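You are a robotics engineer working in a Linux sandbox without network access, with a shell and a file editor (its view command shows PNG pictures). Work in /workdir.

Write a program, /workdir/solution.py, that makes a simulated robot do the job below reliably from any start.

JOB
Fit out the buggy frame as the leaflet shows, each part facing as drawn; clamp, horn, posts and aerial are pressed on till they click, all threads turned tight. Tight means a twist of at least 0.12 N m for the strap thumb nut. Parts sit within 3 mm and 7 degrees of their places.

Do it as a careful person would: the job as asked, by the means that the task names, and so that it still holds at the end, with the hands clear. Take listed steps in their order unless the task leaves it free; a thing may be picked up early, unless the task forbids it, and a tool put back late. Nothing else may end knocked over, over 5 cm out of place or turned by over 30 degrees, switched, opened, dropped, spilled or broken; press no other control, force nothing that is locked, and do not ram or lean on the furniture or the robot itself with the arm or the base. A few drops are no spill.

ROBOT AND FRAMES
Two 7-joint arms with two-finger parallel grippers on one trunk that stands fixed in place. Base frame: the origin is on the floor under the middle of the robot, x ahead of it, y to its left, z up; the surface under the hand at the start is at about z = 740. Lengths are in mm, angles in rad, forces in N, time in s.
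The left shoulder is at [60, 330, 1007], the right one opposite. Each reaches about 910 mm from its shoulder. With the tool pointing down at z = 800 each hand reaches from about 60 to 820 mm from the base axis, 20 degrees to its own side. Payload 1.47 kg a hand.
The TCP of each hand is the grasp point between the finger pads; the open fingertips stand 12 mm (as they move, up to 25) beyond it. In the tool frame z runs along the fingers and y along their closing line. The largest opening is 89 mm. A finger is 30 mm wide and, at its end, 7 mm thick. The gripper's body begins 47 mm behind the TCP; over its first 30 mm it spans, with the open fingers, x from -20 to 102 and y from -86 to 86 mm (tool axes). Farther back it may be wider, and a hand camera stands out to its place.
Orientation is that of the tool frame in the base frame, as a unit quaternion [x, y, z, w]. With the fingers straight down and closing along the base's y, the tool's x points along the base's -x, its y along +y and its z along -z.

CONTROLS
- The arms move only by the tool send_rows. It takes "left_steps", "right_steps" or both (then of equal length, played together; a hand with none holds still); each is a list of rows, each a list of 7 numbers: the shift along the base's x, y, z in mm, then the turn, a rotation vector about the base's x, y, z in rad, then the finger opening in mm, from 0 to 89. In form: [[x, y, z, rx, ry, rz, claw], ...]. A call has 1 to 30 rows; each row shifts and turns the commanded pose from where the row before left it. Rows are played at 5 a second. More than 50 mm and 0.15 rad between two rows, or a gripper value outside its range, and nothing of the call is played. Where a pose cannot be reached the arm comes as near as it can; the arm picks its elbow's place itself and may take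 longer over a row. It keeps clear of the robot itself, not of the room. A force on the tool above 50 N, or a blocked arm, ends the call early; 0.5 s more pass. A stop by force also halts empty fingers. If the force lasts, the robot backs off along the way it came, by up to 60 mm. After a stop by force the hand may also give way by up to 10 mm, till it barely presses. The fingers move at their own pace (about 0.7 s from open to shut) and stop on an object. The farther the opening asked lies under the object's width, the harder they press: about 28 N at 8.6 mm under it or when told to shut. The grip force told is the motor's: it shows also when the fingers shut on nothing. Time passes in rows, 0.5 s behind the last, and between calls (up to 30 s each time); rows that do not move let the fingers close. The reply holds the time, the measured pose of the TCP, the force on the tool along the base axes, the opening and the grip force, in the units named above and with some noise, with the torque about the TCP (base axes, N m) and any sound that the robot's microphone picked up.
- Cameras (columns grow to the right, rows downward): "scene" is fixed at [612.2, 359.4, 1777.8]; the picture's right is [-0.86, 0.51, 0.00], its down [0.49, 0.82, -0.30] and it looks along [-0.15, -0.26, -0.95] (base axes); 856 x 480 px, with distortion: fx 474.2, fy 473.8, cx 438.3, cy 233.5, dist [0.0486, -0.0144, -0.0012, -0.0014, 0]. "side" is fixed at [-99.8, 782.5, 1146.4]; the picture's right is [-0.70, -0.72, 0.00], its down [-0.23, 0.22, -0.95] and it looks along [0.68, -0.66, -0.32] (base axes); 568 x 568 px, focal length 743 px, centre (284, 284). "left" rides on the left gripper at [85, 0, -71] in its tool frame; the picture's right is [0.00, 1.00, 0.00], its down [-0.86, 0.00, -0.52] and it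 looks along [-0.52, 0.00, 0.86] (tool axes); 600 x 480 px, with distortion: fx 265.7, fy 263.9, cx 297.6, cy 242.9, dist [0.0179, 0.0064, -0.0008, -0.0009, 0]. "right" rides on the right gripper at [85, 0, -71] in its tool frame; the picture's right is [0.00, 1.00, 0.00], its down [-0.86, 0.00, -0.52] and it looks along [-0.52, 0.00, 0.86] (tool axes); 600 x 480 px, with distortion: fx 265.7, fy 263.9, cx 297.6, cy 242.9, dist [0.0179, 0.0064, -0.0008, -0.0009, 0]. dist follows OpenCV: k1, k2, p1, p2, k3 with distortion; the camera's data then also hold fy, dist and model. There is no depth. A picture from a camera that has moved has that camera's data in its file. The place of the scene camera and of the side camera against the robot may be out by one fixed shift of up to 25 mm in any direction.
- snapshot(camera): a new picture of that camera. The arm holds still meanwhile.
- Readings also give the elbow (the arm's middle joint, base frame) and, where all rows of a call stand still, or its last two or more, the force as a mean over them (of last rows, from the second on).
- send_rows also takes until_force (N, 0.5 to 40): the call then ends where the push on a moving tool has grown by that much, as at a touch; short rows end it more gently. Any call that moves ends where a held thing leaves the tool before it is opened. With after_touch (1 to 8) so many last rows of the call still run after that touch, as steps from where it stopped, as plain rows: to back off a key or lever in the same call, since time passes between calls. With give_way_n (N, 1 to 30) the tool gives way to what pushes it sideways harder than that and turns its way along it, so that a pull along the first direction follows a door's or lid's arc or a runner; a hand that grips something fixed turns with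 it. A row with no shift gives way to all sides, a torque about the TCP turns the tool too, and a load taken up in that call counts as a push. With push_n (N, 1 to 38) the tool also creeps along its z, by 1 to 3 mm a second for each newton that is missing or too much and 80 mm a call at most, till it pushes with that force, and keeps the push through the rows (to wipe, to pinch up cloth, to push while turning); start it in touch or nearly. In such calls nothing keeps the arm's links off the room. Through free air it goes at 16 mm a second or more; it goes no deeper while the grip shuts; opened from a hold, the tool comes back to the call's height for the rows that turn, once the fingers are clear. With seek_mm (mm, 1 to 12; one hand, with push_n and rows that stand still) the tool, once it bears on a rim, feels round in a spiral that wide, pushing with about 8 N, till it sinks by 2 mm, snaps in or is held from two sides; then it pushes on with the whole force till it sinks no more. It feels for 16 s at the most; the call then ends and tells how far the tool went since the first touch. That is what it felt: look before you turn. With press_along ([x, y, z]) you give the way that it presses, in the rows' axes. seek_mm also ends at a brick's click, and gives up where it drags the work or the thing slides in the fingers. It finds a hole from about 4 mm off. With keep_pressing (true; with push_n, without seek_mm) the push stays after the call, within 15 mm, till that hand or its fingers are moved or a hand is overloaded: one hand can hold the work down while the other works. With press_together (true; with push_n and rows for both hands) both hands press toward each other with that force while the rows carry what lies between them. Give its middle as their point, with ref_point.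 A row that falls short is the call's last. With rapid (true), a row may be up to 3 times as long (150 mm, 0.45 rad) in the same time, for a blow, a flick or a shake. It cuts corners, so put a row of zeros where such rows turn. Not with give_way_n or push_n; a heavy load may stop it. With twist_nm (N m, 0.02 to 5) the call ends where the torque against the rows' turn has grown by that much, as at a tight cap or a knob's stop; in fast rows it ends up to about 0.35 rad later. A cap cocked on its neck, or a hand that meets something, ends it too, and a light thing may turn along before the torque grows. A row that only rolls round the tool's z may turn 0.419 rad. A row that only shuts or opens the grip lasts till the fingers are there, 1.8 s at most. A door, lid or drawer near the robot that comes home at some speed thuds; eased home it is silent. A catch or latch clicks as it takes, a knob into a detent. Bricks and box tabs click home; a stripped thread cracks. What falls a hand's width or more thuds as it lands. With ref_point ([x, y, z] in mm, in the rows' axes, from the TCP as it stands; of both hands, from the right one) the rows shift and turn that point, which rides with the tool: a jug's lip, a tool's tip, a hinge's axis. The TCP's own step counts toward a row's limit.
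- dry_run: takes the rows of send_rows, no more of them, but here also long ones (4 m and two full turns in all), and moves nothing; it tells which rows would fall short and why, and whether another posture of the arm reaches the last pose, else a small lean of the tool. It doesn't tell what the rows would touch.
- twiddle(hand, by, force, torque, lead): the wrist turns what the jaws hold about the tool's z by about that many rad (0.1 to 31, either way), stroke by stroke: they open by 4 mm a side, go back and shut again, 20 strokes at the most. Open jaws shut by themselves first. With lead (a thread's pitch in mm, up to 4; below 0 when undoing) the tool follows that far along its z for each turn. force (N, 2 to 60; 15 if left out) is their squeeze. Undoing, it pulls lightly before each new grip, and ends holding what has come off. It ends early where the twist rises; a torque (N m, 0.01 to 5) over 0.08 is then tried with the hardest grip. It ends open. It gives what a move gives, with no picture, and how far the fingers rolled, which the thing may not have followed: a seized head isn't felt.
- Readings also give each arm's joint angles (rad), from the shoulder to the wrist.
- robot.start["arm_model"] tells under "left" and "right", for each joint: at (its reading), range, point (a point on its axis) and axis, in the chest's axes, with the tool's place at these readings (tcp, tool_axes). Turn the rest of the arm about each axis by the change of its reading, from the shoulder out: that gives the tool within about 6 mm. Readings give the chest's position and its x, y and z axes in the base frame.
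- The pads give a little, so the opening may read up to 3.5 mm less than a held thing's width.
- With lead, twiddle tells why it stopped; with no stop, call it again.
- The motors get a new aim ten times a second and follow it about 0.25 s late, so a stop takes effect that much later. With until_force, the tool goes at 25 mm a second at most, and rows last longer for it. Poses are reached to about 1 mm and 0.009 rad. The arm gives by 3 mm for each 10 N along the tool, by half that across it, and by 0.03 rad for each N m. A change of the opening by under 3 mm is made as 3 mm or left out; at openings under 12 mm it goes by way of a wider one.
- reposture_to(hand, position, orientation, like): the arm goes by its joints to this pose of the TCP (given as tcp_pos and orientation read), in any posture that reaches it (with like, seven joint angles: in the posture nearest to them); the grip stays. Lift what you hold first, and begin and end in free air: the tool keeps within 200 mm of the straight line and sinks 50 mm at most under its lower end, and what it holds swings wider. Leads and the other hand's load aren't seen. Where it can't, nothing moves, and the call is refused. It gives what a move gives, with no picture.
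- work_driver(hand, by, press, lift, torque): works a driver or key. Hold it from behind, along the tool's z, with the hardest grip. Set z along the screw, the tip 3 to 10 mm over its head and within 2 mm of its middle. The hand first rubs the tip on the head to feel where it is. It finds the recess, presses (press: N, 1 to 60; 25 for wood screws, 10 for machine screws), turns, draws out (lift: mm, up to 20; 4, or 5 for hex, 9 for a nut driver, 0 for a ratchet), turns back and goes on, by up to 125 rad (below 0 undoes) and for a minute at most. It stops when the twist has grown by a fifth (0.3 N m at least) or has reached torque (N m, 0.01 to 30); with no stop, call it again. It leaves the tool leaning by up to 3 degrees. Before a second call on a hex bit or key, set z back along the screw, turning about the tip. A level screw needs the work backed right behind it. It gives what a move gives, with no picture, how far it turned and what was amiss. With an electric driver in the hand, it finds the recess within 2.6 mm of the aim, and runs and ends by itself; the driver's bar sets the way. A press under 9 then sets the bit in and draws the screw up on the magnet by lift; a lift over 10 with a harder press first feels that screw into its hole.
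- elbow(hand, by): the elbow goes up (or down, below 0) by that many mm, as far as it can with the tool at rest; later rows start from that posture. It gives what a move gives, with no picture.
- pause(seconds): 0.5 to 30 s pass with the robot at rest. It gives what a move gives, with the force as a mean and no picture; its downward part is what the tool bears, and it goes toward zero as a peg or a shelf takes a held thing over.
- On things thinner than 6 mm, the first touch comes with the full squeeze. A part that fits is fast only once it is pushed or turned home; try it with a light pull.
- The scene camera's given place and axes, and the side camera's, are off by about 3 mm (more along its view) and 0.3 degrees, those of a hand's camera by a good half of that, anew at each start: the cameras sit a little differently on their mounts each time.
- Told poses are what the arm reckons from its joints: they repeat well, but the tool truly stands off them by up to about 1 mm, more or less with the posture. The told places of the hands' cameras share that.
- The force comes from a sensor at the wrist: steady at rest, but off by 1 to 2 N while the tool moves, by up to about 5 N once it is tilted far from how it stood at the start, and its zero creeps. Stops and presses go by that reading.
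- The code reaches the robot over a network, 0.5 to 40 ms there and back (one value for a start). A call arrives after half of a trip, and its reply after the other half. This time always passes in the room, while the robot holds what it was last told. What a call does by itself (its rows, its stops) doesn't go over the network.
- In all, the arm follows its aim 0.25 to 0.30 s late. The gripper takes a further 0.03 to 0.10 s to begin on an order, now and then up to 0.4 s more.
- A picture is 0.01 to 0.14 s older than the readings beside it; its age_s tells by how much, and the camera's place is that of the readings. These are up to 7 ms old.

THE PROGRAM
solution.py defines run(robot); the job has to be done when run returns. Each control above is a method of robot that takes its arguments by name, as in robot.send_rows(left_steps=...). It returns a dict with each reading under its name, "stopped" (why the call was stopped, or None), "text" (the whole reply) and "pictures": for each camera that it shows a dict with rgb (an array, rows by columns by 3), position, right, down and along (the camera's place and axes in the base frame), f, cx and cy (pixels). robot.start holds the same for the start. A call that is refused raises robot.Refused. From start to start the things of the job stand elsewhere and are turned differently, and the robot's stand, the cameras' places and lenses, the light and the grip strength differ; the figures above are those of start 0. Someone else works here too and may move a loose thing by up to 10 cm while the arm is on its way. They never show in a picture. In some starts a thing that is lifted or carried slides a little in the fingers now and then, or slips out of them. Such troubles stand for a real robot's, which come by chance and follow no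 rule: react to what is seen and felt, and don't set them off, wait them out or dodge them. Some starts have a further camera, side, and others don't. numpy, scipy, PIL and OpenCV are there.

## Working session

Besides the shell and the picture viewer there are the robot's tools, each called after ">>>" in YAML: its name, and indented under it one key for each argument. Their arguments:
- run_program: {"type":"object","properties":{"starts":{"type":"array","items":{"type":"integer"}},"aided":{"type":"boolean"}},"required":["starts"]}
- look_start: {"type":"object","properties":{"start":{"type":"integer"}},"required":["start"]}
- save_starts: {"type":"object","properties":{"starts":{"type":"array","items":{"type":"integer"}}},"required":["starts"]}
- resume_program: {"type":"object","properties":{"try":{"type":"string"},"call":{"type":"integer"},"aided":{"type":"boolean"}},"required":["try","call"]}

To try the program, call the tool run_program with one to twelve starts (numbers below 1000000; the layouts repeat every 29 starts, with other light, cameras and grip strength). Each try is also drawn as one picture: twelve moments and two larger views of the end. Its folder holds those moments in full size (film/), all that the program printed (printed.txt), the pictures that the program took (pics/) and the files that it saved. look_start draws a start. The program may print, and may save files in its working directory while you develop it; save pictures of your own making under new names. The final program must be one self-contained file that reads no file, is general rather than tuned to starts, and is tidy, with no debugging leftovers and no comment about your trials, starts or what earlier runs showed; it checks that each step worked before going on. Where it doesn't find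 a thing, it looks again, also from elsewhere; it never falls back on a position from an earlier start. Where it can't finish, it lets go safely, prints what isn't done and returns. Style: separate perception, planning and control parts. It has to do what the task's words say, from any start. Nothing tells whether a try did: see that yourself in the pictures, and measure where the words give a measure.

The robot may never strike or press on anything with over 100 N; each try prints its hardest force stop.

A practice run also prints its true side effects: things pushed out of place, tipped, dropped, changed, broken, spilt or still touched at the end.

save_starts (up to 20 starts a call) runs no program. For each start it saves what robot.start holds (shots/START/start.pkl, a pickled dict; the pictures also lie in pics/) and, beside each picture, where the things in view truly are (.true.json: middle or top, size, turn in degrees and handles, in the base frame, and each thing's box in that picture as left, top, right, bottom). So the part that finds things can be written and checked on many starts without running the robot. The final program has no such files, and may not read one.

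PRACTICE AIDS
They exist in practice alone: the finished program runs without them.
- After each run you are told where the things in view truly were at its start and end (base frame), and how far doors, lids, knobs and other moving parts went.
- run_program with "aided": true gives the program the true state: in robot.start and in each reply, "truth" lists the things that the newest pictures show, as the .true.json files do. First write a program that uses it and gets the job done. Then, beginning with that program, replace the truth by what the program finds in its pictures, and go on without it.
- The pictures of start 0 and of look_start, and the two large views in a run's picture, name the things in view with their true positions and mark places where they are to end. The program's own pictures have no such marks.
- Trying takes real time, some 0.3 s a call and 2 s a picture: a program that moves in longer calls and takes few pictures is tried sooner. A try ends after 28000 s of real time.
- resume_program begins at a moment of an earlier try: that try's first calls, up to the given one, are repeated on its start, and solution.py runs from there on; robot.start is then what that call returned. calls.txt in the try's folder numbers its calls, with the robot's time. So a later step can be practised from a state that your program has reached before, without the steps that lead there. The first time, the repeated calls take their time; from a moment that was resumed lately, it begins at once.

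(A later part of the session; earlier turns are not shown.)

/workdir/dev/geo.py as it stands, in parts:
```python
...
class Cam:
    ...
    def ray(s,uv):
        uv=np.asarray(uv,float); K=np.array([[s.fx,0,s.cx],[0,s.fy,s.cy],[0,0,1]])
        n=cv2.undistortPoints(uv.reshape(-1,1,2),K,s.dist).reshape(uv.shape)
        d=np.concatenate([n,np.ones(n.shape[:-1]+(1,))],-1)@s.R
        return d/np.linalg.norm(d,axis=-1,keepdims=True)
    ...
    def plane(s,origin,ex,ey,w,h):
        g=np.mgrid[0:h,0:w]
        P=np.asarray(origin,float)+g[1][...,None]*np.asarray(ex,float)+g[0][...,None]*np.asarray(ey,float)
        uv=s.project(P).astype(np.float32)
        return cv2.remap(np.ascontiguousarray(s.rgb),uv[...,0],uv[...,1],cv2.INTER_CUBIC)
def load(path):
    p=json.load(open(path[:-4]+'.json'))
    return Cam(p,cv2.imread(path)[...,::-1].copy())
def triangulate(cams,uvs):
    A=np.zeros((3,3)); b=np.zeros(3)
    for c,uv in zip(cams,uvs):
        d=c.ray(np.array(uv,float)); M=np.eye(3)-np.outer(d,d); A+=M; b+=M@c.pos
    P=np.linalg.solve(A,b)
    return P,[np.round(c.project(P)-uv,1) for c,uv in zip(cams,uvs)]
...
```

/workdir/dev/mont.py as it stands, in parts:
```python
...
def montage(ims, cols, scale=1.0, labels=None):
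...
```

```bash
cd /workdir; ls runs/003_start0 runs/003_start0/pics runs/003_start0/film; cat runs/003_start0/calls.txt | cut -c1-200 | head -30; python3 - <<'EOF'
import sys,glob; sys.path.insert(0,'dev')
from geo import *; from mont import montage
fs=sorted(glob.glob('runs/003_start0/pics/*left.png'))[1:]
ims=[cv2.imread(f)[::-1,::-1].copy() for f in fs]
cv2.imwrite('out/m1.png',montage([ims[i] for i in (0,1,3,4,5,6,7,8)],3,1))
EOF
```

```text
runs/003_start0:
calls.txt
film
film.png
pics
printed.txt
solution.py

runs/003_start0/film:
00_0s.png
01_0s.png
02_6s.png
03_6s.png
04_11s.png
05_11s.png
06_18s.png
07_18s.png
08_26s.png
09_26s.png
10_26s.png
11_26s.png

runs/003_start0/pics:
000_left.json
000_left.png
000_right.json
000_right.png
000_scene.json
000_scene.png
000_side.json
000_side.png
004_left.json
004_left.png
006_left.json
006_left.png
008_left.json
008_left.png
011_left.json
011_left.png
013_left.json
013_left.png
015_left.json
015_left.png
018_left.json
018_left.png
020_left.json
020_left.png
022_left.json
022_left.png
1 2.2 s send_rows
2 5.8 s send_rows
3 5.8 s snapshot
4 7.4 s send_rows
5 7.5 s snapshot
6 9.0 s send_rows
7 9.0 s snapshot
8 11.4 s send_rows
9 11.5 s snapshot
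10 13.6 s send_rows
11 13.7 s snapshot
12 15.2 s send_rows
13 15.2 s snapshot
14 18.2 s send_rows
15 18.2 s snapshot
16 20.4 s send_rows
17 20.5 s snapshot
18 22.6 s send_rows
19 22.7 s snapshot
20 25.6 s send_rows
```

View /workdir/out/m1.png

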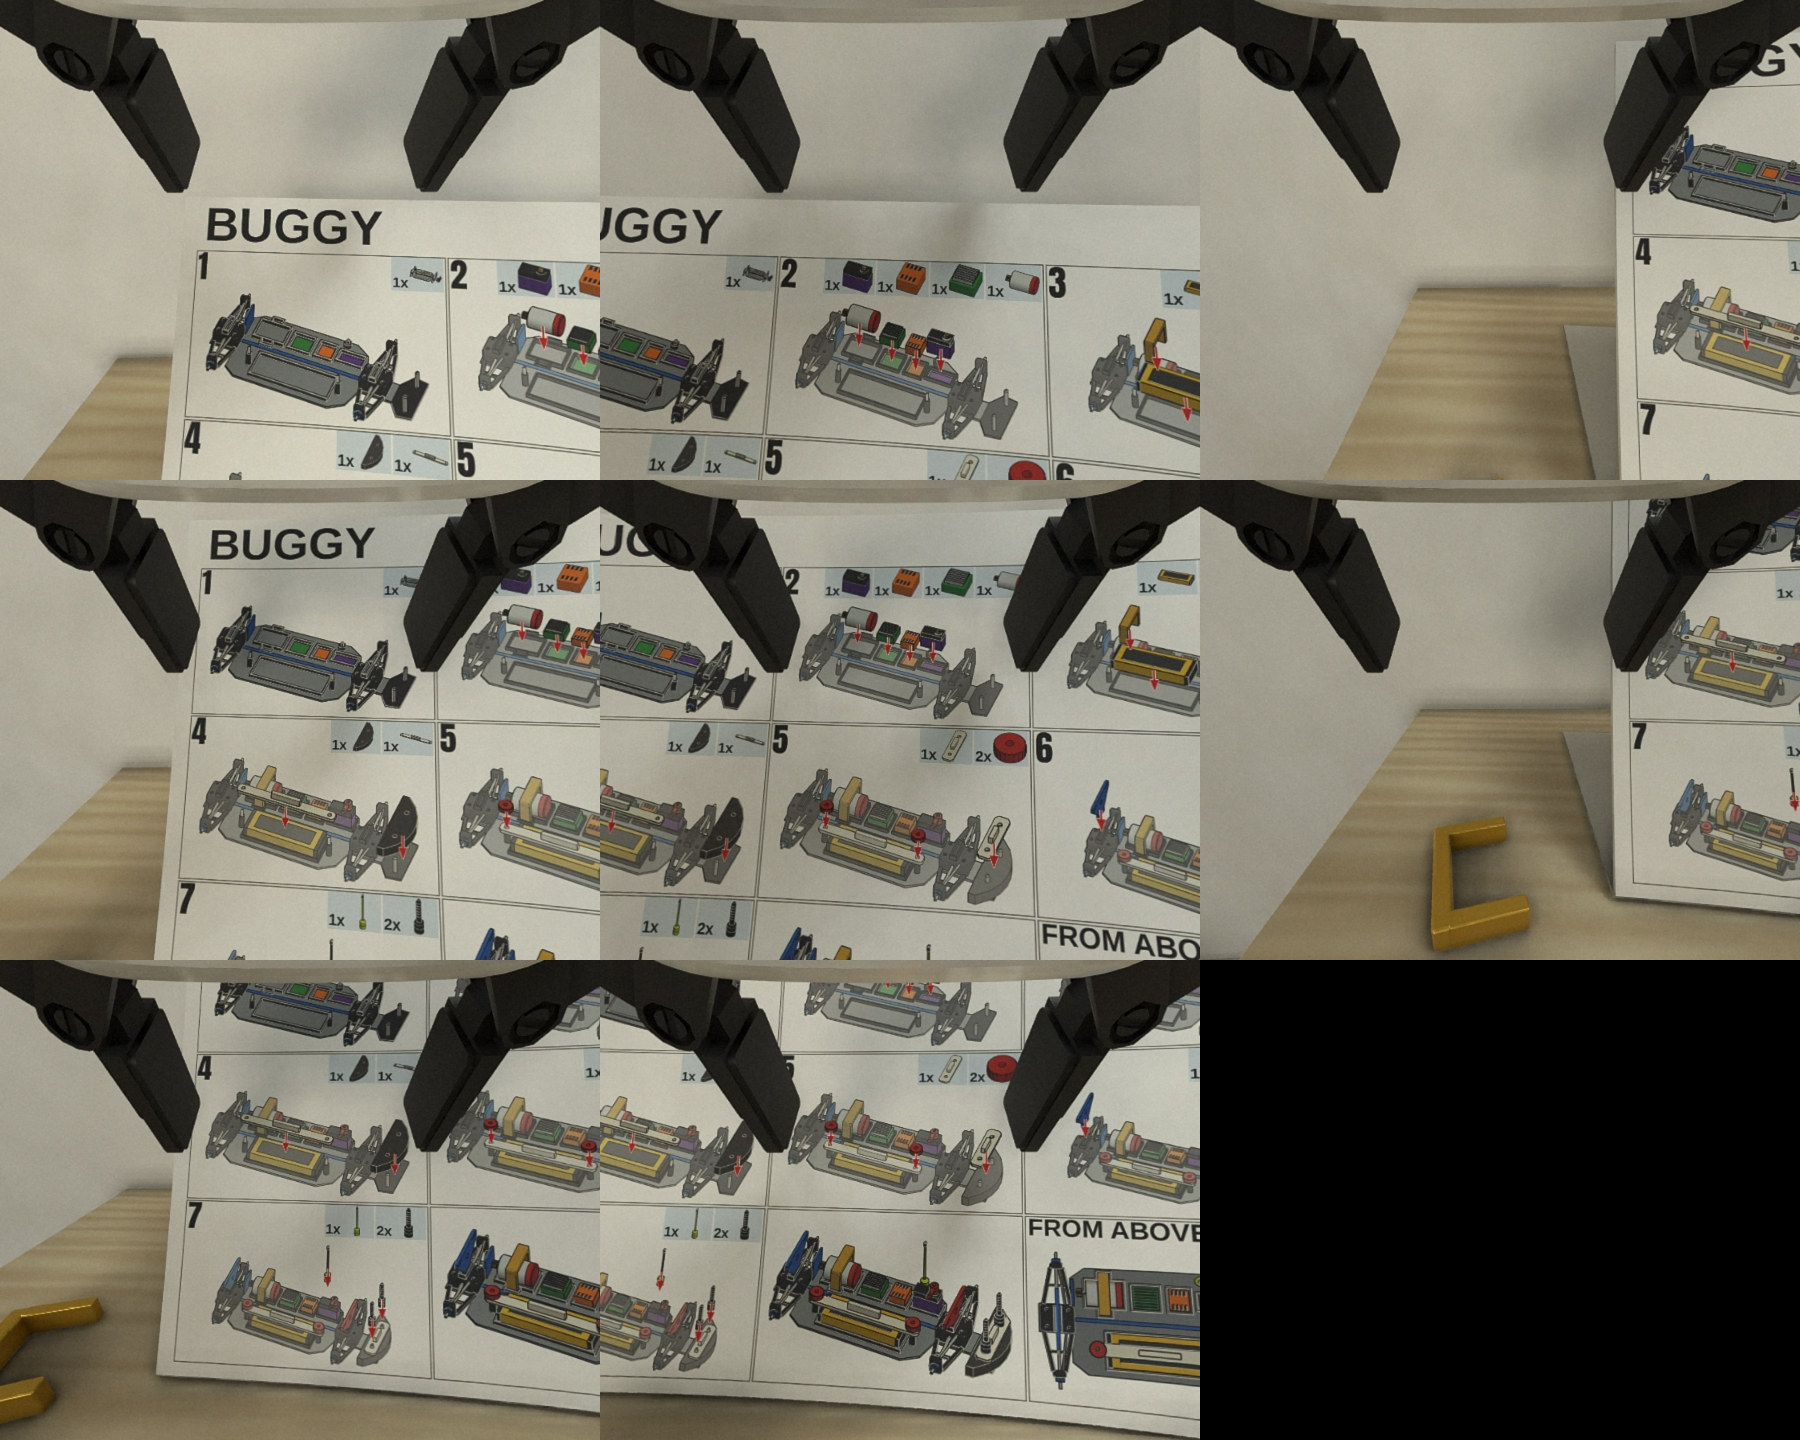

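```bash
cd /workdir; cat > dev/ex.py <<'EOF'
import numpy as np, os, sys, time
from scipy.spatial.transform import Rotation as Rot
DOWN=Rot.from_quat([0,1,0,0])
def Rz(a): return Rot.from_rotvec([0,0,a])
def Ry(a): return Rot.from_rotvec([0,a,0])
def Rx(a): return Rot.from_rotvec([a,0,0])
class Arm:
    def __init__(s,robot,side):
        s.r=robot; s.side=side; st=robot.start
        s.p=np.array(st[side+'_tcp_pos']); s.R=Rot.from_quat(st[side+'_orientation']); s.g=min(89,st[side+'_opening']+0.2)
    def go(s,p,R=None,g=None,step=40,**kw):
        R=s.R if R is None else R; g=s.g if g is None else g
        d=np.array(p)-s.p; w=(R*s.R.inv()).as_rotvec()
        n=int(max(1,np.ceil(np.linalg.norm(d)/step),np.ceil(np.linalg.norm(w)/0.14)))
        rows=[list(d/n)+list(w/n)+[g]]*n
        rep=s.r.send_rows(**{s.side+'_steps':rows},**kw)
        s.p=np.array(p,float); s.R=R; s.g=g
        m=np.array(rep[s.side+'_tcp_pos'])
        print(s.side,np.round(p,1),'->',m,rep['stopped'],rep[s.side+'_contact_force'],rep[s.side+'_opening'])
        if np.linalg.norm(m-s.p)>5 or rep['stopped']:
            print(rep['text']); s.p=m; s.R=Rot.from_quat(rep[s.side+'_orientation'])
        return rep
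    def snap(s): return s.r.snapshot(camera=s.side)
EOF
python3 - <<'EOF'
import sys,glob; sys.path.insert(0,'dev')
from geo import *
fs=sorted(glob.glob('runs/003_start0/pics/*left.png'))[1:]
C=[load(f) for f in fs]
sift=cv2.SIFT_create(); K=[sift.detectAndCompute(cv2.cvtColor(c.rgb,cv2.COLOR_RGB2GRAY),None) for c in C]
P=[]
for i,j in [(0,1),(4,5),(7,8),(1,5),(5,8),(4,7)]:
    for a,b in cv2.BFMatcher().knnMatch(K[i][1],K[j][1],k=2):
        if a.distance<0.6*b.distance:
            p,e=triangulate([C[i],C[j]],[K[i][0][a.queryIdx].pt,K[j][0][a.trainIdx].pt])
            if np.abs(e).max()<1.5 and 700<p[0]<950 and 740<p[2]<1050: P.append(p)
P=np.array(P)
for it in range(5):
    m=P.mean(0); n=np.linalg.svd(P-m)[2][2]; r=(P-m)@n; P=P[abs(r)<max(1,2*r.std())]
print(len(P),m,n,r.std())
def hitp(c,uv):
    d=c.ray(np.array(uv,float)); return c.pos+d*((m-c.pos)@n)/(d@n)
print(hitp(C[0],(599-197,479-251)),hitp(C[7],(599-174,479-(1361-960))),hitp(C[7],(599-432,479-(1378-960))))
EOF
```

```text
1059 [792.84103695 131.79316683 883.12964178] [ 0.86421721 -0.05687395 -0.49989396] 0.3691037138886877
[858.88114449 281.32670175 980.28711736] [728.39740109 289.5832096  753.76732366] [719.90342061 156.79183798 754.19086388]
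```

```bash
cd /workdir; cat > solution.py <<'EOF'
import sys; sys.path.insert(0,'/workdir/dev')
from ex import *
def run(robot):
    L=Arm(robot,'left'); Rr=Arm(robot,'right')
    Rr.go([400,-400,1050])
    n=np.array([0.86421721,-0.05687395,-0.49989396]); o=np.array([728.4,289.6,753.8])
    ex=np.array([719.9,156.8,754.2])-o; ex/=np.linalg.norm(ex); up=np.cross(ex,n); up*=np.sign(up[2])
    R=Rot.from_matrix(np.array([-up,np.cross(n,-up),n]).T)
    def shoot(A,col,row):
        c=o+ex*(67+133*col)+up*(87*(2-row)+40+14)-n*95
        p=c-R.apply([85,0,-71])
        A.go(p-n*30,R); A.go(p); A.snap(); A.go(p-n*30)
    for col,row in [(0,0),(1,0),(1,1),(0,1),(0,2),(1,2)]: shoot(L,col,row)
    L.go([450,350,1000],DOWN)
    for col,row in [(2,0),(2,1),(2,2)]: shoot(Rr,col,row)
    Rr.go([500,-100,1000],DOWN)
EOF
```

```text
(no output)
```

>>> run_program:
  starts: [0]
  aided: true

```text
start 0: the program ran to its end; ended at 42 s after 39 calls; force stops 0; side effects: none; picture: runs/004_start0/film.png
truly, at the start (base frame, mm): buggy motor middle [557.0, 420.0, 758.0], turned 94.0 degrees; speed controller middle [462.0, 416.0, 751.0], turned 44.0 degrees; receiver middle [356.0, 371.0, 749.0], turned -46.0 degrees; steering servo middle [397.0, -137.0, 762.0], turned -110.0 degrees; drive pack middle [393.0, 224.0, 751.0], turned 168.0 degrees; pack strap middle [453.0, 13.0, 749.0], turned -92.0 degrees; front buffer middle [470.0, 301.0, 749.0], turned -86.0 degrees; buffer brace middle [355.0, 111.0, 748.0], turned 163.0 degrees; short red damper stay middle [636.0, -145.0, 767.0], turned -87.0 degrees; tall blue damper stay middle [639.0, -201.0, 774.0], turned -87.0 degrees; motor clamp middle [740.0, 376.0, 748.0], turned 102.0 degrees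; strap thumb nut middle [361.0, 15.0, 746.0], turned 72.0 degrees; body post middle [524.0, -149.0, 778.0], turned -87.0 degrees; strap thumb nut middle [771.0, -178.0, 746.0], turned -18.0 degrees; body post middle [527.0, -209.0, 778.0], turned -87.0 degrees; servo horn middle [397.0, -30.0, 746.0], turned 104.0 degrees
truly, at the end (base frame, mm): buggy motor middle [557.0, 420.0, 758.0], turned 94.0 degrees; speed controller middle [462.0, 416.0, 751.0], turned 44.0 degrees; receiver middle [356.0, 371.0, 749.0], turned -46.0 degrees; steering servo middle [397.0, -137.0, 762.0], turned -110.0 degrees; drive pack middle [393.0, 224.0, 751.0], turned 168.0 degrees; pack strap middle [453.0, 13.0, 749.0], turned -92.0 degrees; front buffer middle [470.0, 301.0, 749.0], turned -86.0 degrees; buffer brace middle [355.0, 111.0, 748.0], turned 163.0 degrees; short red damper stay middle [636.0, -145.0, 767.0], turned -87.0 degrees; tall blue damper stay middle [639.0, -201.0, 774.0], turned -87.0 degrees; motor clamp middle [740.0, 376.0, 748.0], turned 102.0 degrees; strap thumb nut middle [361.0, 15.0, 746.0], turned 72.0 degrees; body post middle [524.0, -149.0, 778.0], turned -87.0 degrees; strap thumb nut middle [771.0, -178.0, 746.0], turned -18.0 degrees; body post middle [527.0, -209.0, 778.0], turned -87.0 degrees; servo horn middle [397.0, -30.0, 746.0], turned 104.0 degrees
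right [ 400 -400 1050] -> [ 399.9 -399.7 1049.6] None [0.0, 0.8, -0.1] 88.8
left [ 833.7  216.6 1052.1] -> [ 833.6  216.  1051.9] None [-0.4, -0.3, -1.9] 88.8
left [ 859.6  214.9 1037.1] -> [ 860.3  214.6 1037.5] None [-0.3, -0.2, -1.2] 88.8
left [ 833.7  216.6 1052.1] -> [ 834.5  217.5 1050.3] None [0.2, -0.4, -2.3] 88.8
left [ 825.2   83.9 1052.5] -> [ 825.5   83.9 1053.2] None [-0.5, -0.6, -1.3] 88.8
left [ 851.1   82.2 1037.5] -> [ 851.8   81.9 1037.7] None [0.5, -0.3, -1.5] 88.8
left [ 825.2   83.9 1052.5] -> [ 825.4   83.7 1052.5] None [-0.3, -0.5, -1.7] 88.8
left [781.7  86.5 977.1] -> [781.9  85.5 977.7] None [-0.5, -0.7, -1.6] 88.8
left [807.7  84.7 962.1] -> [808.   83.5 962.1] None [-0.7, -0.8, -1.0] 88.8
left [781.7  86.5 977.1] -> [782.8  88.  974.6] None [-0.1, -0.2, -1.5] 88.8
left [790.2 219.2 976.7] -> [791.5 218.5 977.7] None [-0.2, -0.7, -1.4] 88.8
left [816.2 217.5 961.7] -> [817.2 216.6 963.5] None [-0.1, -1.0, -0.6] 88.8
left [790.2 219.2 976.7] -> [791.2 218.8 976.4] None [-0.2, 0.1, -1.7] 88.8
left [746.8 221.7 901.4] -> [747.5 220.7 901.9] None [0.0, -0.7, -1.0] 88.8
left [772.7 220.  886.4] -> [773.  219.5 886.6] None [-0.3, -0.7, -1.3] 88.8
left [746.8 221.7 901.4] -> [747.4 221.7 901. ] None [-0.3, -0.6, -1.4] 88.8
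left [738.3  89.  901.8] -> [739.5  89.4 901.5] None [0.0, -0.3, -1.4] 88.8
left [764.3  87.3 886.8] -> [764.6  87.7 886.6] None [-0.3, -0.3, -1.1] 88.8
left [738.3  89.  901.8] -> [738.6  89.3 901.3] None [-0.4, -0.4, -1.3] 88.8
left [ 450  350 1000] -> [450.5 348.8 999.8] None [-0.2, -0.2, 0.1] 88.8
right [ 816.7  -48.8 1052.9] -> [ 817.2  -48.2 1053. ] None [-0.5, 0.2, -0.5] 88.8
right [ 842.6  -50.5 1037.9] -> [ 842.5  -48.8 1041.3] None [-0.4, 1.0, 1.2] 88.8
right [ 816.7  -48.8 1052.9] -> [ 817.1  -49.  1054.2] None [-0.4, 0.7, 0.0] 88.8
right [773.2 -46.3 977.5] -> [773.5 -45.9 977.7] None [-0.1, 0.4, 0.1] 88.8
right [799.2 -48.  962.5] -> [799.3 -48.4 962.5] None [0.3, -0.2, 0.2] 88.8
right [773.2 -46.3 977.5] -> [773.8 -46.2 978.6] None [-0.4, 0.6, 0.2] 88.8
right [729.8 -43.7 902.2] -> [730.8 -43.6 902.5] None [-0.1, 0.6, 0.1] 88.8
right [755.8 -45.4 887.2] -> [756.2 -45.1 887.8] None [-0.1, 0.2, 0.2] 88.8
right [729.8 -43.7 902.2] -> [729.9 -43.7 902.2] None [-0.3, 0.6, -0.1] 88.8
right [ 500 -100 1000] -> [501.  -99.5 999.5] None [0.1, 0.2, -0.2] 88.8
```

```bash
cd /workdir; python3 - <<'EOF'
import sys,glob; sys.path.insert(0,'dev')
from geo import *; from mont import montage
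fs=sorted(glob.glob('runs/004_start0/pics/*.png'))[4:]
n=np.array([0.86421721,-0.05687395,-0.49989396]); o=np.array([728.4,289.6,753.8])
ex=np.array([719.9,156.8,754.2])-o; ex/=np.linalg.norm(ex); up=np.cross(ex,n); up*=np.sign(up[2])
cells=[(0,0),(1,0),(1,1),(0,1),(0,2),(1,2),(2,0),(2,1),(2,2)]
ims={}
for f,(col,row) in zip(fs,cells):
    c=load(f); k=7
    im=c.plane(o+ex*133*col+up*87*(3-row),ex/k,-up/k,133*k,87*k)
    im=np.clip(im*(235/np.percentile(im.reshape(-1,3),85,axis=0)),0,255).astype(np.uint8)
    ims[row*3+col]=im[...,::-1].copy(); cv2.imwrite(f'out/leaf{row*3+col+1}.png',ims[row*3+col])
cv2.imwrite('out/m1.png',montage([ims[i] for i in (1,2,7,8)],2,1))
cv2.imwrite('out/m2.png',montage([ims[i] for i in (3,4,5,6)],2,0.8))
EOF
```

```text
(no output)
```

View /workdir/out/m1.png

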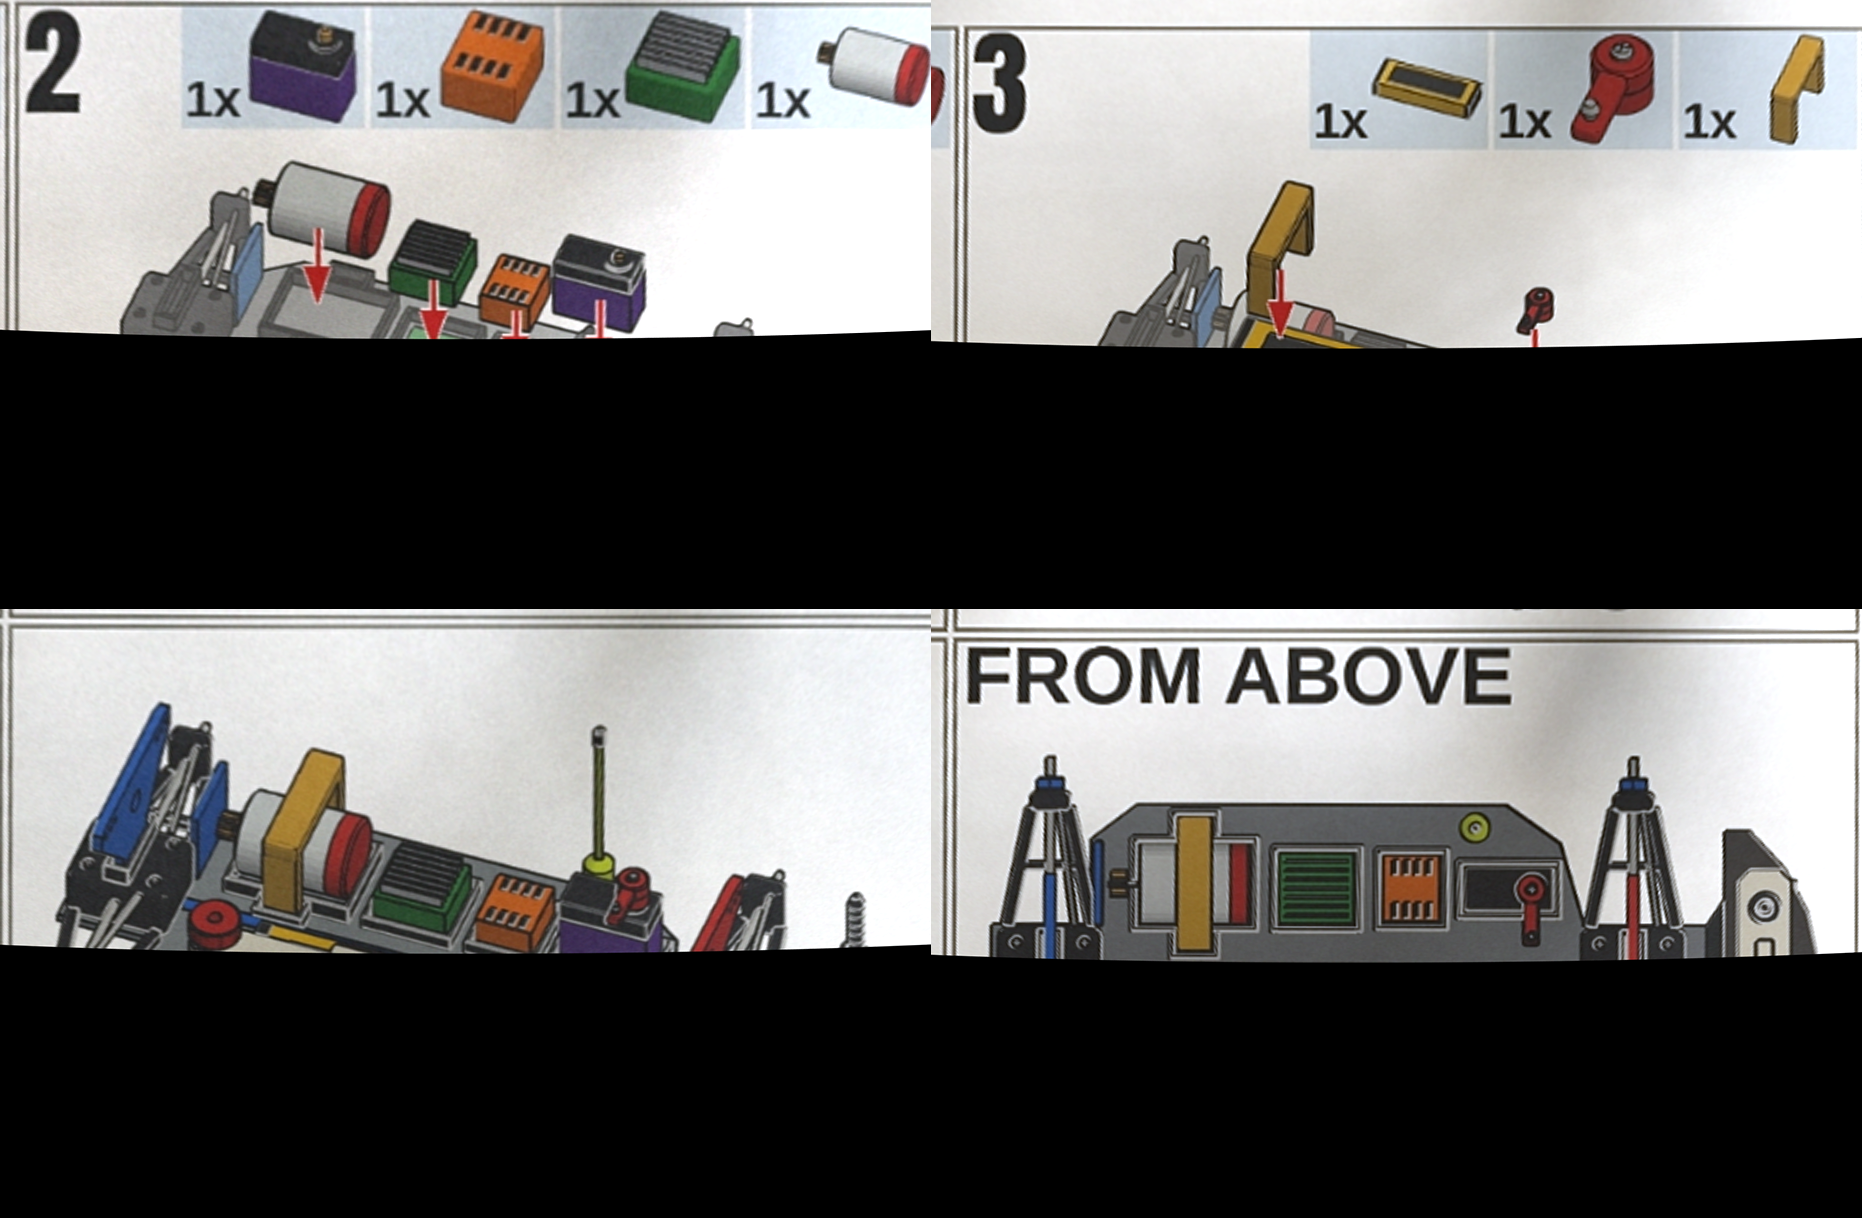

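View /workdir/out/m2.png

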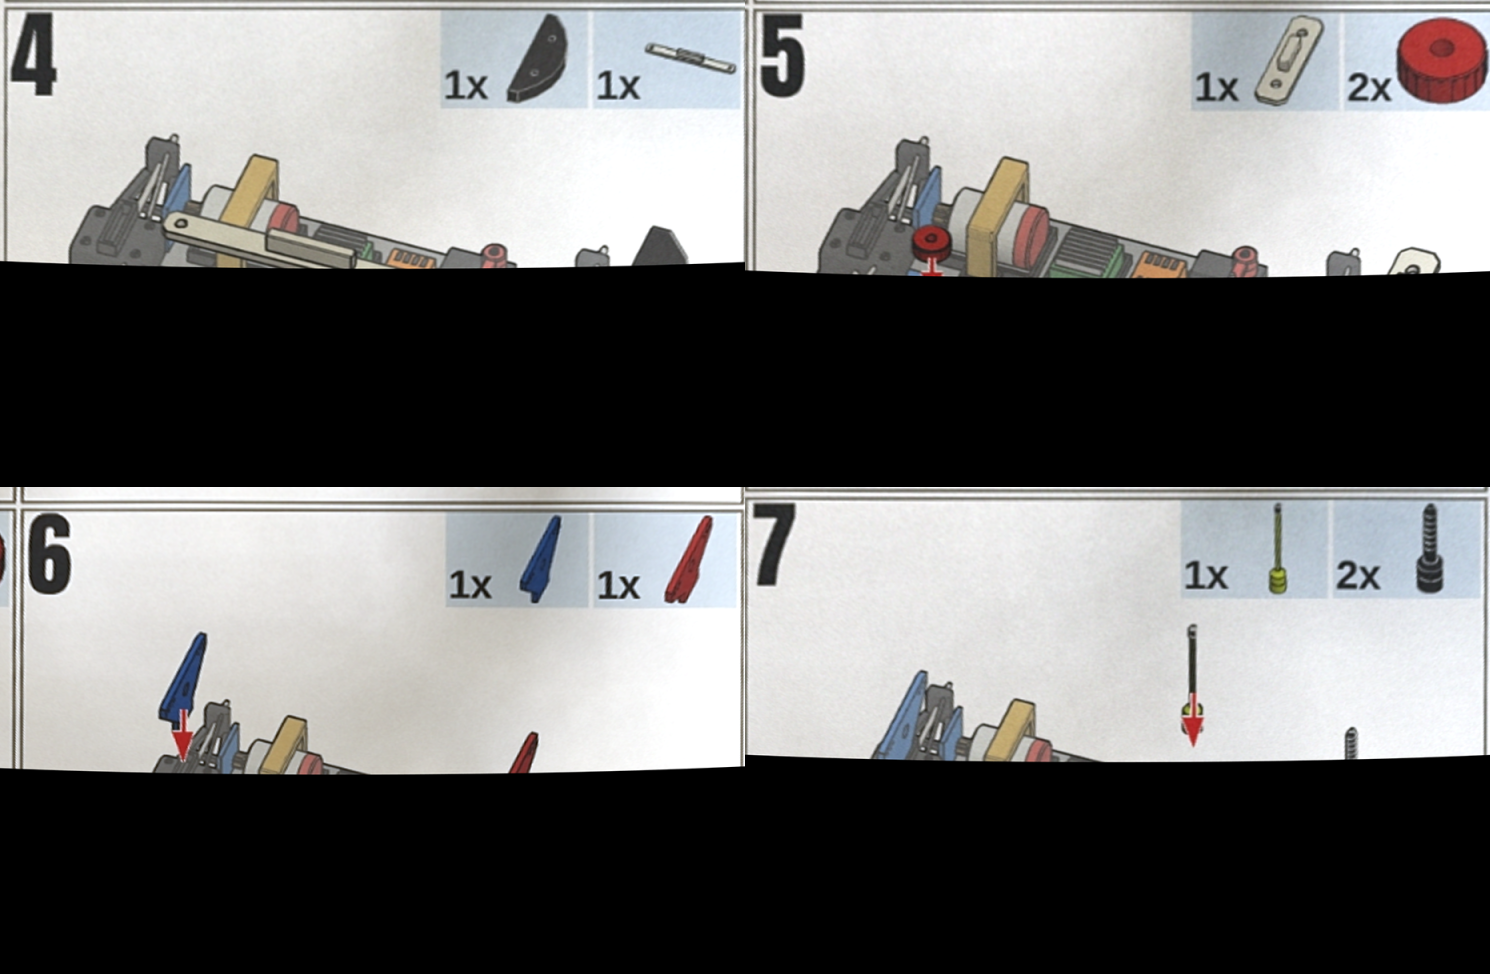

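```bash
cd /workdir; sed -i "s/        print(s.side,np.round(p,1),'->'/        if s.verbose: print(s.side,np.round(p,1),'->'/; s/^class Arm:/class Arm:\n    verbose=False/; s/            print(rep\['text'\]); s.p=m/            print('SHORT',s.side,np.round(p),m,rep['stopped']); s.p=m/" dev/ex.py; cat > solution.py <<'EOF'
import sys; sys.path.insert(0,'/workdir/dev')
from ex import *
def run(robot):
    t0=time.time()
    L=Arm(robot,'left'); Rr=Arm(robot,'right')
    Rr.go([400,-400,1050])
    n=np.array([0.86421721,-0.05687395,-0.49989396]); o=np.array([728.4,289.6,753.8])
    ex=np.array([719.9,156.8,754.2])-o; ex/=np.linalg.norm(ex); up=np.cross(ex,n); up*=np.sign(up[2])
    R=Rot.from_matrix(np.array([-up,np.cross(n,-up),n]).T)
    def shoot(A,col,row):
        c=o+ex*(67+133*col)+up*(87*(2-row)+18)-n*95
        p=c-R.apply([85,0,-71])
        A.go(p-n*30,R); A.go(p); A.snap(); A.go(p-n*30)
    for col,row in [(1,0),(1,1),(1,2)]: shoot(L,col,row)
    L.go([500,250,950],DOWN)
    # frame from above and obliquely
    for y in [250,180,110,40,-30]:
        for x in [640,590]:
            L.go([x,y,830],DOWN); L.snap()
    L.go([600,30,860])
    for yaw in [-1.2,-0.6]:
        for y in [0,80,160,230]:
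            L.go([600,y,835],Rz(yaw)*DOWN); L.snap()
    L.go([600,200,880],DOWN)
    for yaw in [0.6,1.2]:
        for y in [280,200,130]:
            L.go([610,y,835],Rz(yaw)*DOWN); L.snap()
    L.go([450,400,1000],DOWN)
    for col,row in [(2,0),(2,1),(2,2)]: shoot(Rr,col,row)
    Rr.go([500,-100,1000],DOWN)
    for yaw in [0,0.7,1.4]:
        for y in [-40,40,110]:
            Rr.go([600,y,835],Rz(yaw)*DOWN); Rr.snap()
    Rr.go([500,-100,1000],DOWN)
    print(time.time()-t0)
EOF
```

```text
(no output)
```

>>> run_program:
  starts: [0]
  aided: true

```text
start 0: the program ran to its end; ended at 89 s after 97 calls; force stops 0; side effects: none; picture: runs/005_start0/film.png
truly, at the start (base frame, mm): buggy motor middle [557.0, 420.0, 758.0], turned 94.0 degrees; speed controller middle [462.0, 416.0, 751.0], turned 44.0 degrees; receiver middle [356.0, 371.0, 749.0], turned -46.0 degrees; steering servo middle [397.0, -137.0, 762.0], turned -110.0 degrees; drive pack middle [393.0, 224.0, 751.0], turned 168.0 degrees; pack strap middle [453.0, 13.0, 749.0], turned -92.0 degrees; front buffer middle [470.0, 301.0, 749.0], turned -86.0 degrees; buffer brace middle [355.0, 111.0, 748.0], turned 163.0 degrees; short red damper stay middle [636.0, -145.0, 767.0], turned -87.0 degrees; tall blue damper stay middle [639.0, -201.0, 774.0], turned -87.0 degrees; motor clamp middle [740.0, 376.0, 748.0], turned 102.0 degrees; strap thumb nut middle [361.0, 15.0, 746.0], turned 72.0 degrees; body post middle [524.0, -149.0, 778.0], turned -87.0 degrees; strap thumb nut middle [771.0, -178.0, 746.0], turned -18.0 degrees; body post middle [527.0, -209.0, 778.0], turned -87.0 degrees; servo horn middle [397.0, -30.0, 746.0], turned 104.0 degrees
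truly, at the end (base frame, mm): buggy motor middle [557.0, 420.0, 758.0], turned 94.0 degrees; speed controller middle [462.0, 416.0, 751.0], turned 44.0 degrees; receiver middle [356.0, 371.0, 749.0], turned -46.0 degrees; steering servo middle [397.0, -137.0, 762.0], turned -110.0 degrees; drive pack middle [393.0, 224.0, 751.0], turned 168.0 degrees; pack strap middle [453.0, 13.0, 749.0], turned -92.0 degrees; front buffer middle [470.0, 301.0, 749.0], turned -86.0 degrees; buffer brace middle [355.0, 111.0, 748.0], turned 163.0 degrees; short red damper stay middle [636.0, -145.0, 767.0], turned -87.0 degrees; tall blue damper stay middle [639.0, -201.0, 774.0], turned -87.0 degrees; motor clamp middle [740.0, 376.0, 748.0], turned 102.0 degrees; strap thumb nut middle [361.0, 15.0, 746.0], turned 72.0 degrees; body post middle [524.0, -149.0, 778.0], turned -87.0 degrees; strap thumb nut middle [771.0, -178.0, 746.0], turned -18.0 degrees; body post middle [527.0, -209.0, 778.0], turned -87.0 degrees; servo horn middle [397.0, -30.0, 746.0], turned 104.0 degrees
SHORT left [600  80 835] [599.   30.  836.6] None
SHORT left [600 160 835] [599.1  30.2 836.5] None
SHORT left [600 230 835] [598.7  42.3 835.6] None
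SHORT right [600 -40 835] [599.8  34.9 836. ] None
SHORT right [600  40 835] [599.9  33.6 835.6] None
SHORT right [600 110 835] [599.9  33.5 835.4] None
57.46350932121277
```

```bash
cd /workdir; python3 - <<'EOF'
import sys,glob; sys.path.insert(0,'dev')
from geo import *; from mont import montage
fs=sorted(glob.glob('runs/005_start0/pics/*.png'))[4:]
print([f[-13:-4] for f in fs])
n=np.array([0.86421721,-0.05687395,-0.49989396]); o=np.array([728.4,289.6,753.8])
ex=np.array([719.9,156.8,754.2])-o; ex/=np.linalg.norm(ex); up=np.cross(ex,n); up*=np.sign(up[2])
rs=[f for f in fs if 'right' in f]
ims={}
for f,(col,row) in zip(fs[:3]+rs[:3],[(1,0),(1,1),(1,2),(2,0),(2,1),(2,2)]):
    c=load(f); k=7
    im=c.plane(o+ex*133*col+up*(87*(3-row)-15),ex/k,-up/k,133*k,70*k)
    im=np.clip(im*(235/np.percentile(im.reshape(-1,3),85,axis=0)),0,255).astype(np.uint8)
    ims[row*3+col]=im[...,::-1].copy(); cv2.imwrite(f'out/leafb{row*3+col+1}.png',ims[row*3+col])
cv2.imwrite('out/m1.png',montage([ims[i] for i in (1,2,4,5,7,8)],2,1))
EOF
```

```text
['/005_left', '/009_left', '/014_left', '/019_left', '/021_left', '/023_left', '/025_left', '/028_left', '/030_left', '/032_left', '/034_left', '/036_left', '/039_left', '/042_left', '/045_left', '/047_left', '/049_left', '/051_left', '/053_left', '/056_left', '/058_left', '/061_left', '/064_left', '/066_left', '/068_left', '/070_left', '/073_left', '078_right', '083_right', '087_right', '093_right', '095_right', '097_right', '100_right', '102_right', '104_right', '107_right', '109_right', '111_right']
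```

View /workdir/out/m1.png

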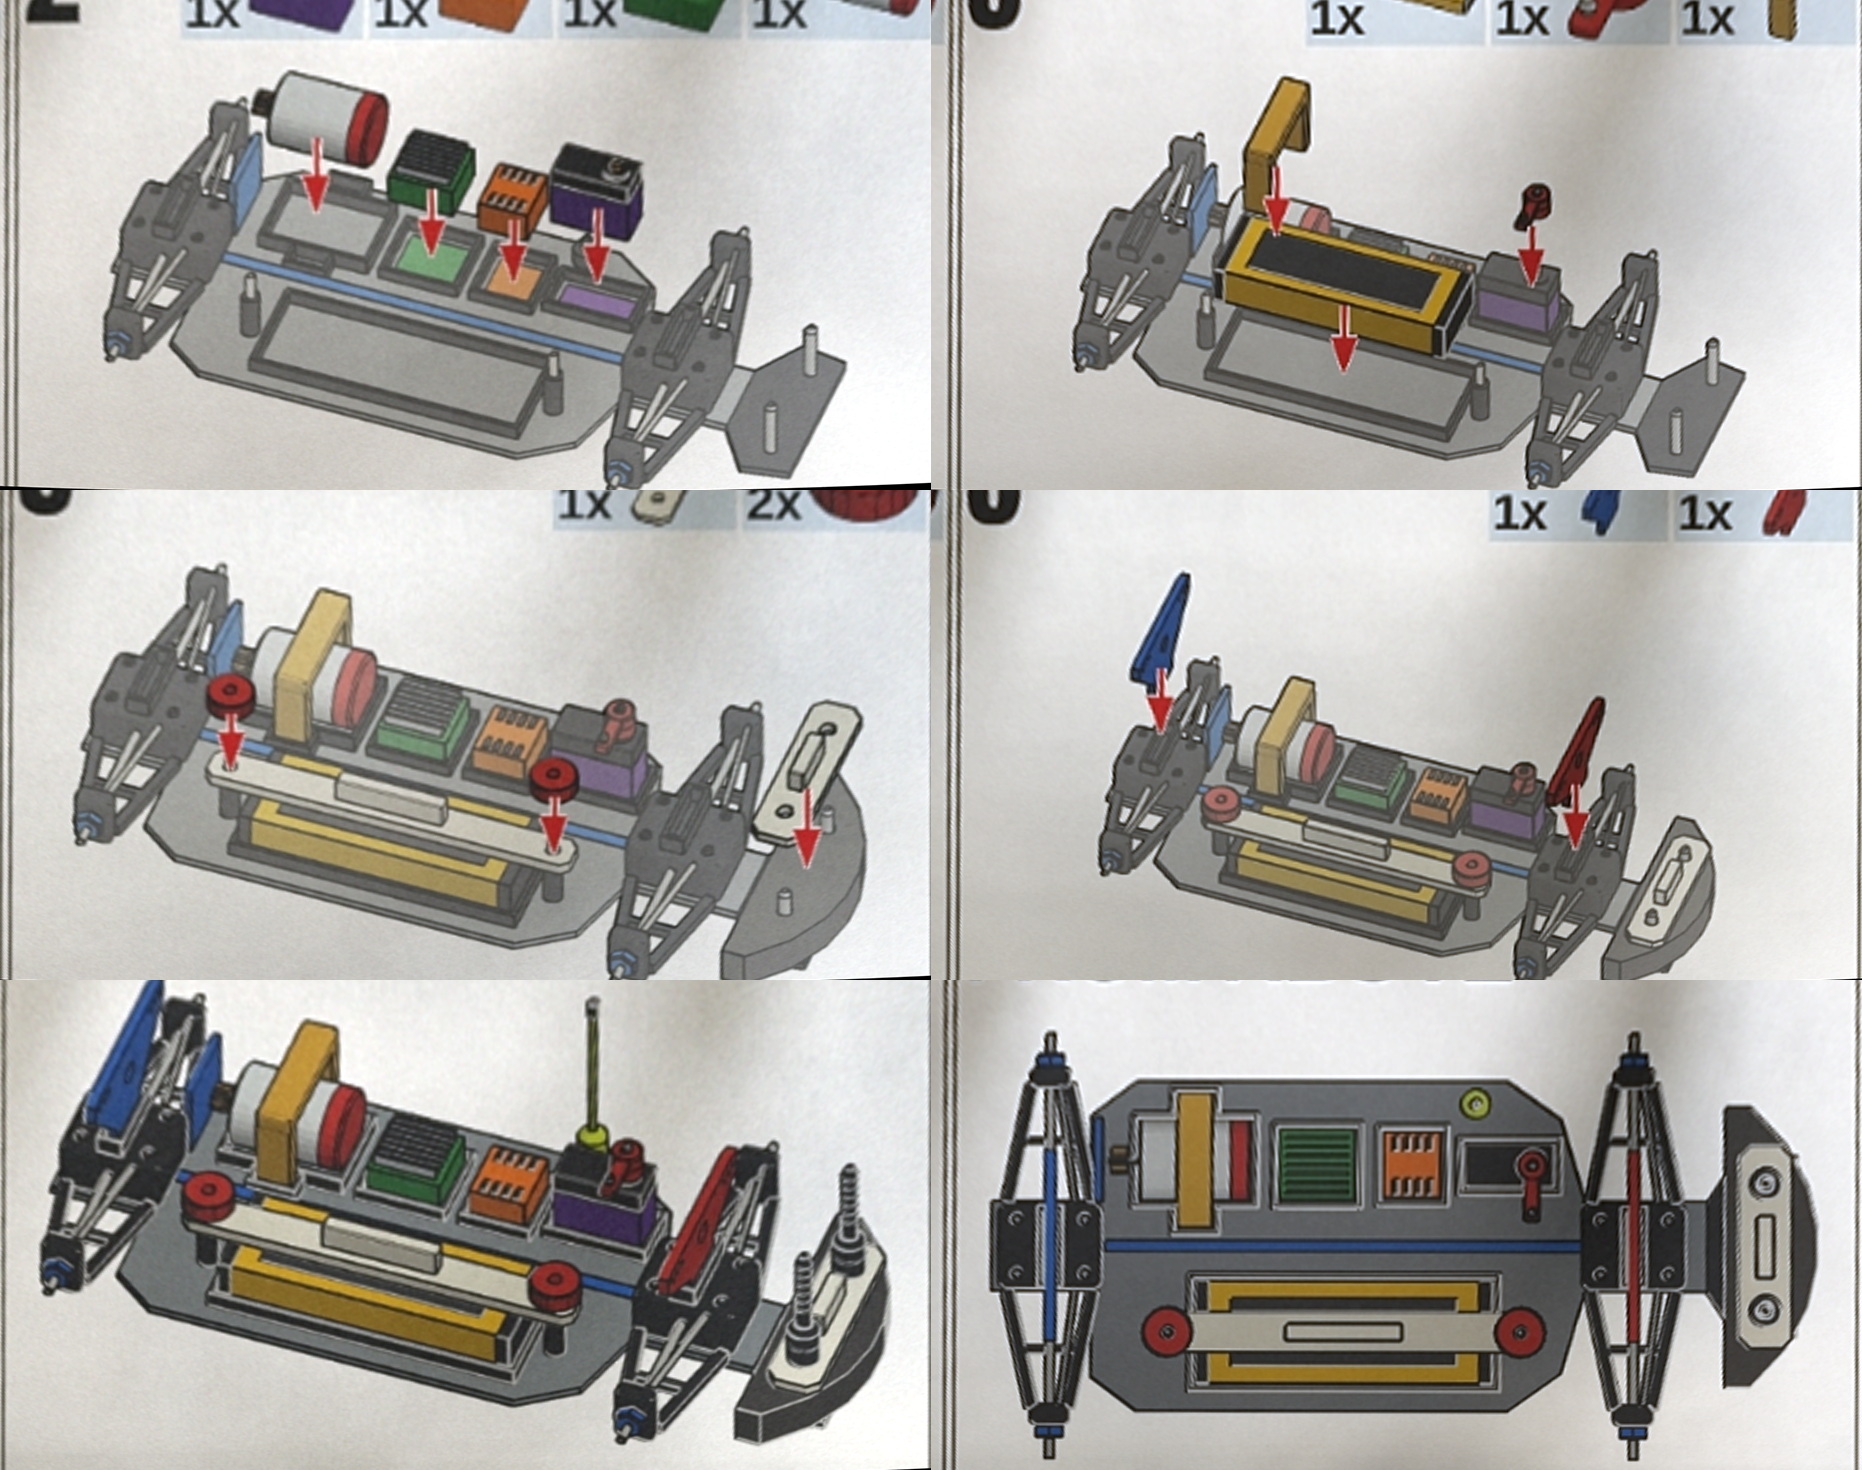

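```bash
cd /workdir
python3 - <<'EOF'
import sys,glob; sys.path.insert(0,'dev')
from geo import *; from mont import montage
ims=[cv2.imread(f'runs/005_start0/pics/{n}.png')[:330][::-1,::-1] for n in ['023_left','032_left','036_left','042_left','068_left','109_right']]
ims=[np.clip(255*(i/255.)**0.7,0,255).astype(np.uint8) for i in ims]
cv2.imwrite('out/m1.png',montage(ims,2,1.6))
EOF
```

```text
(no output)
```

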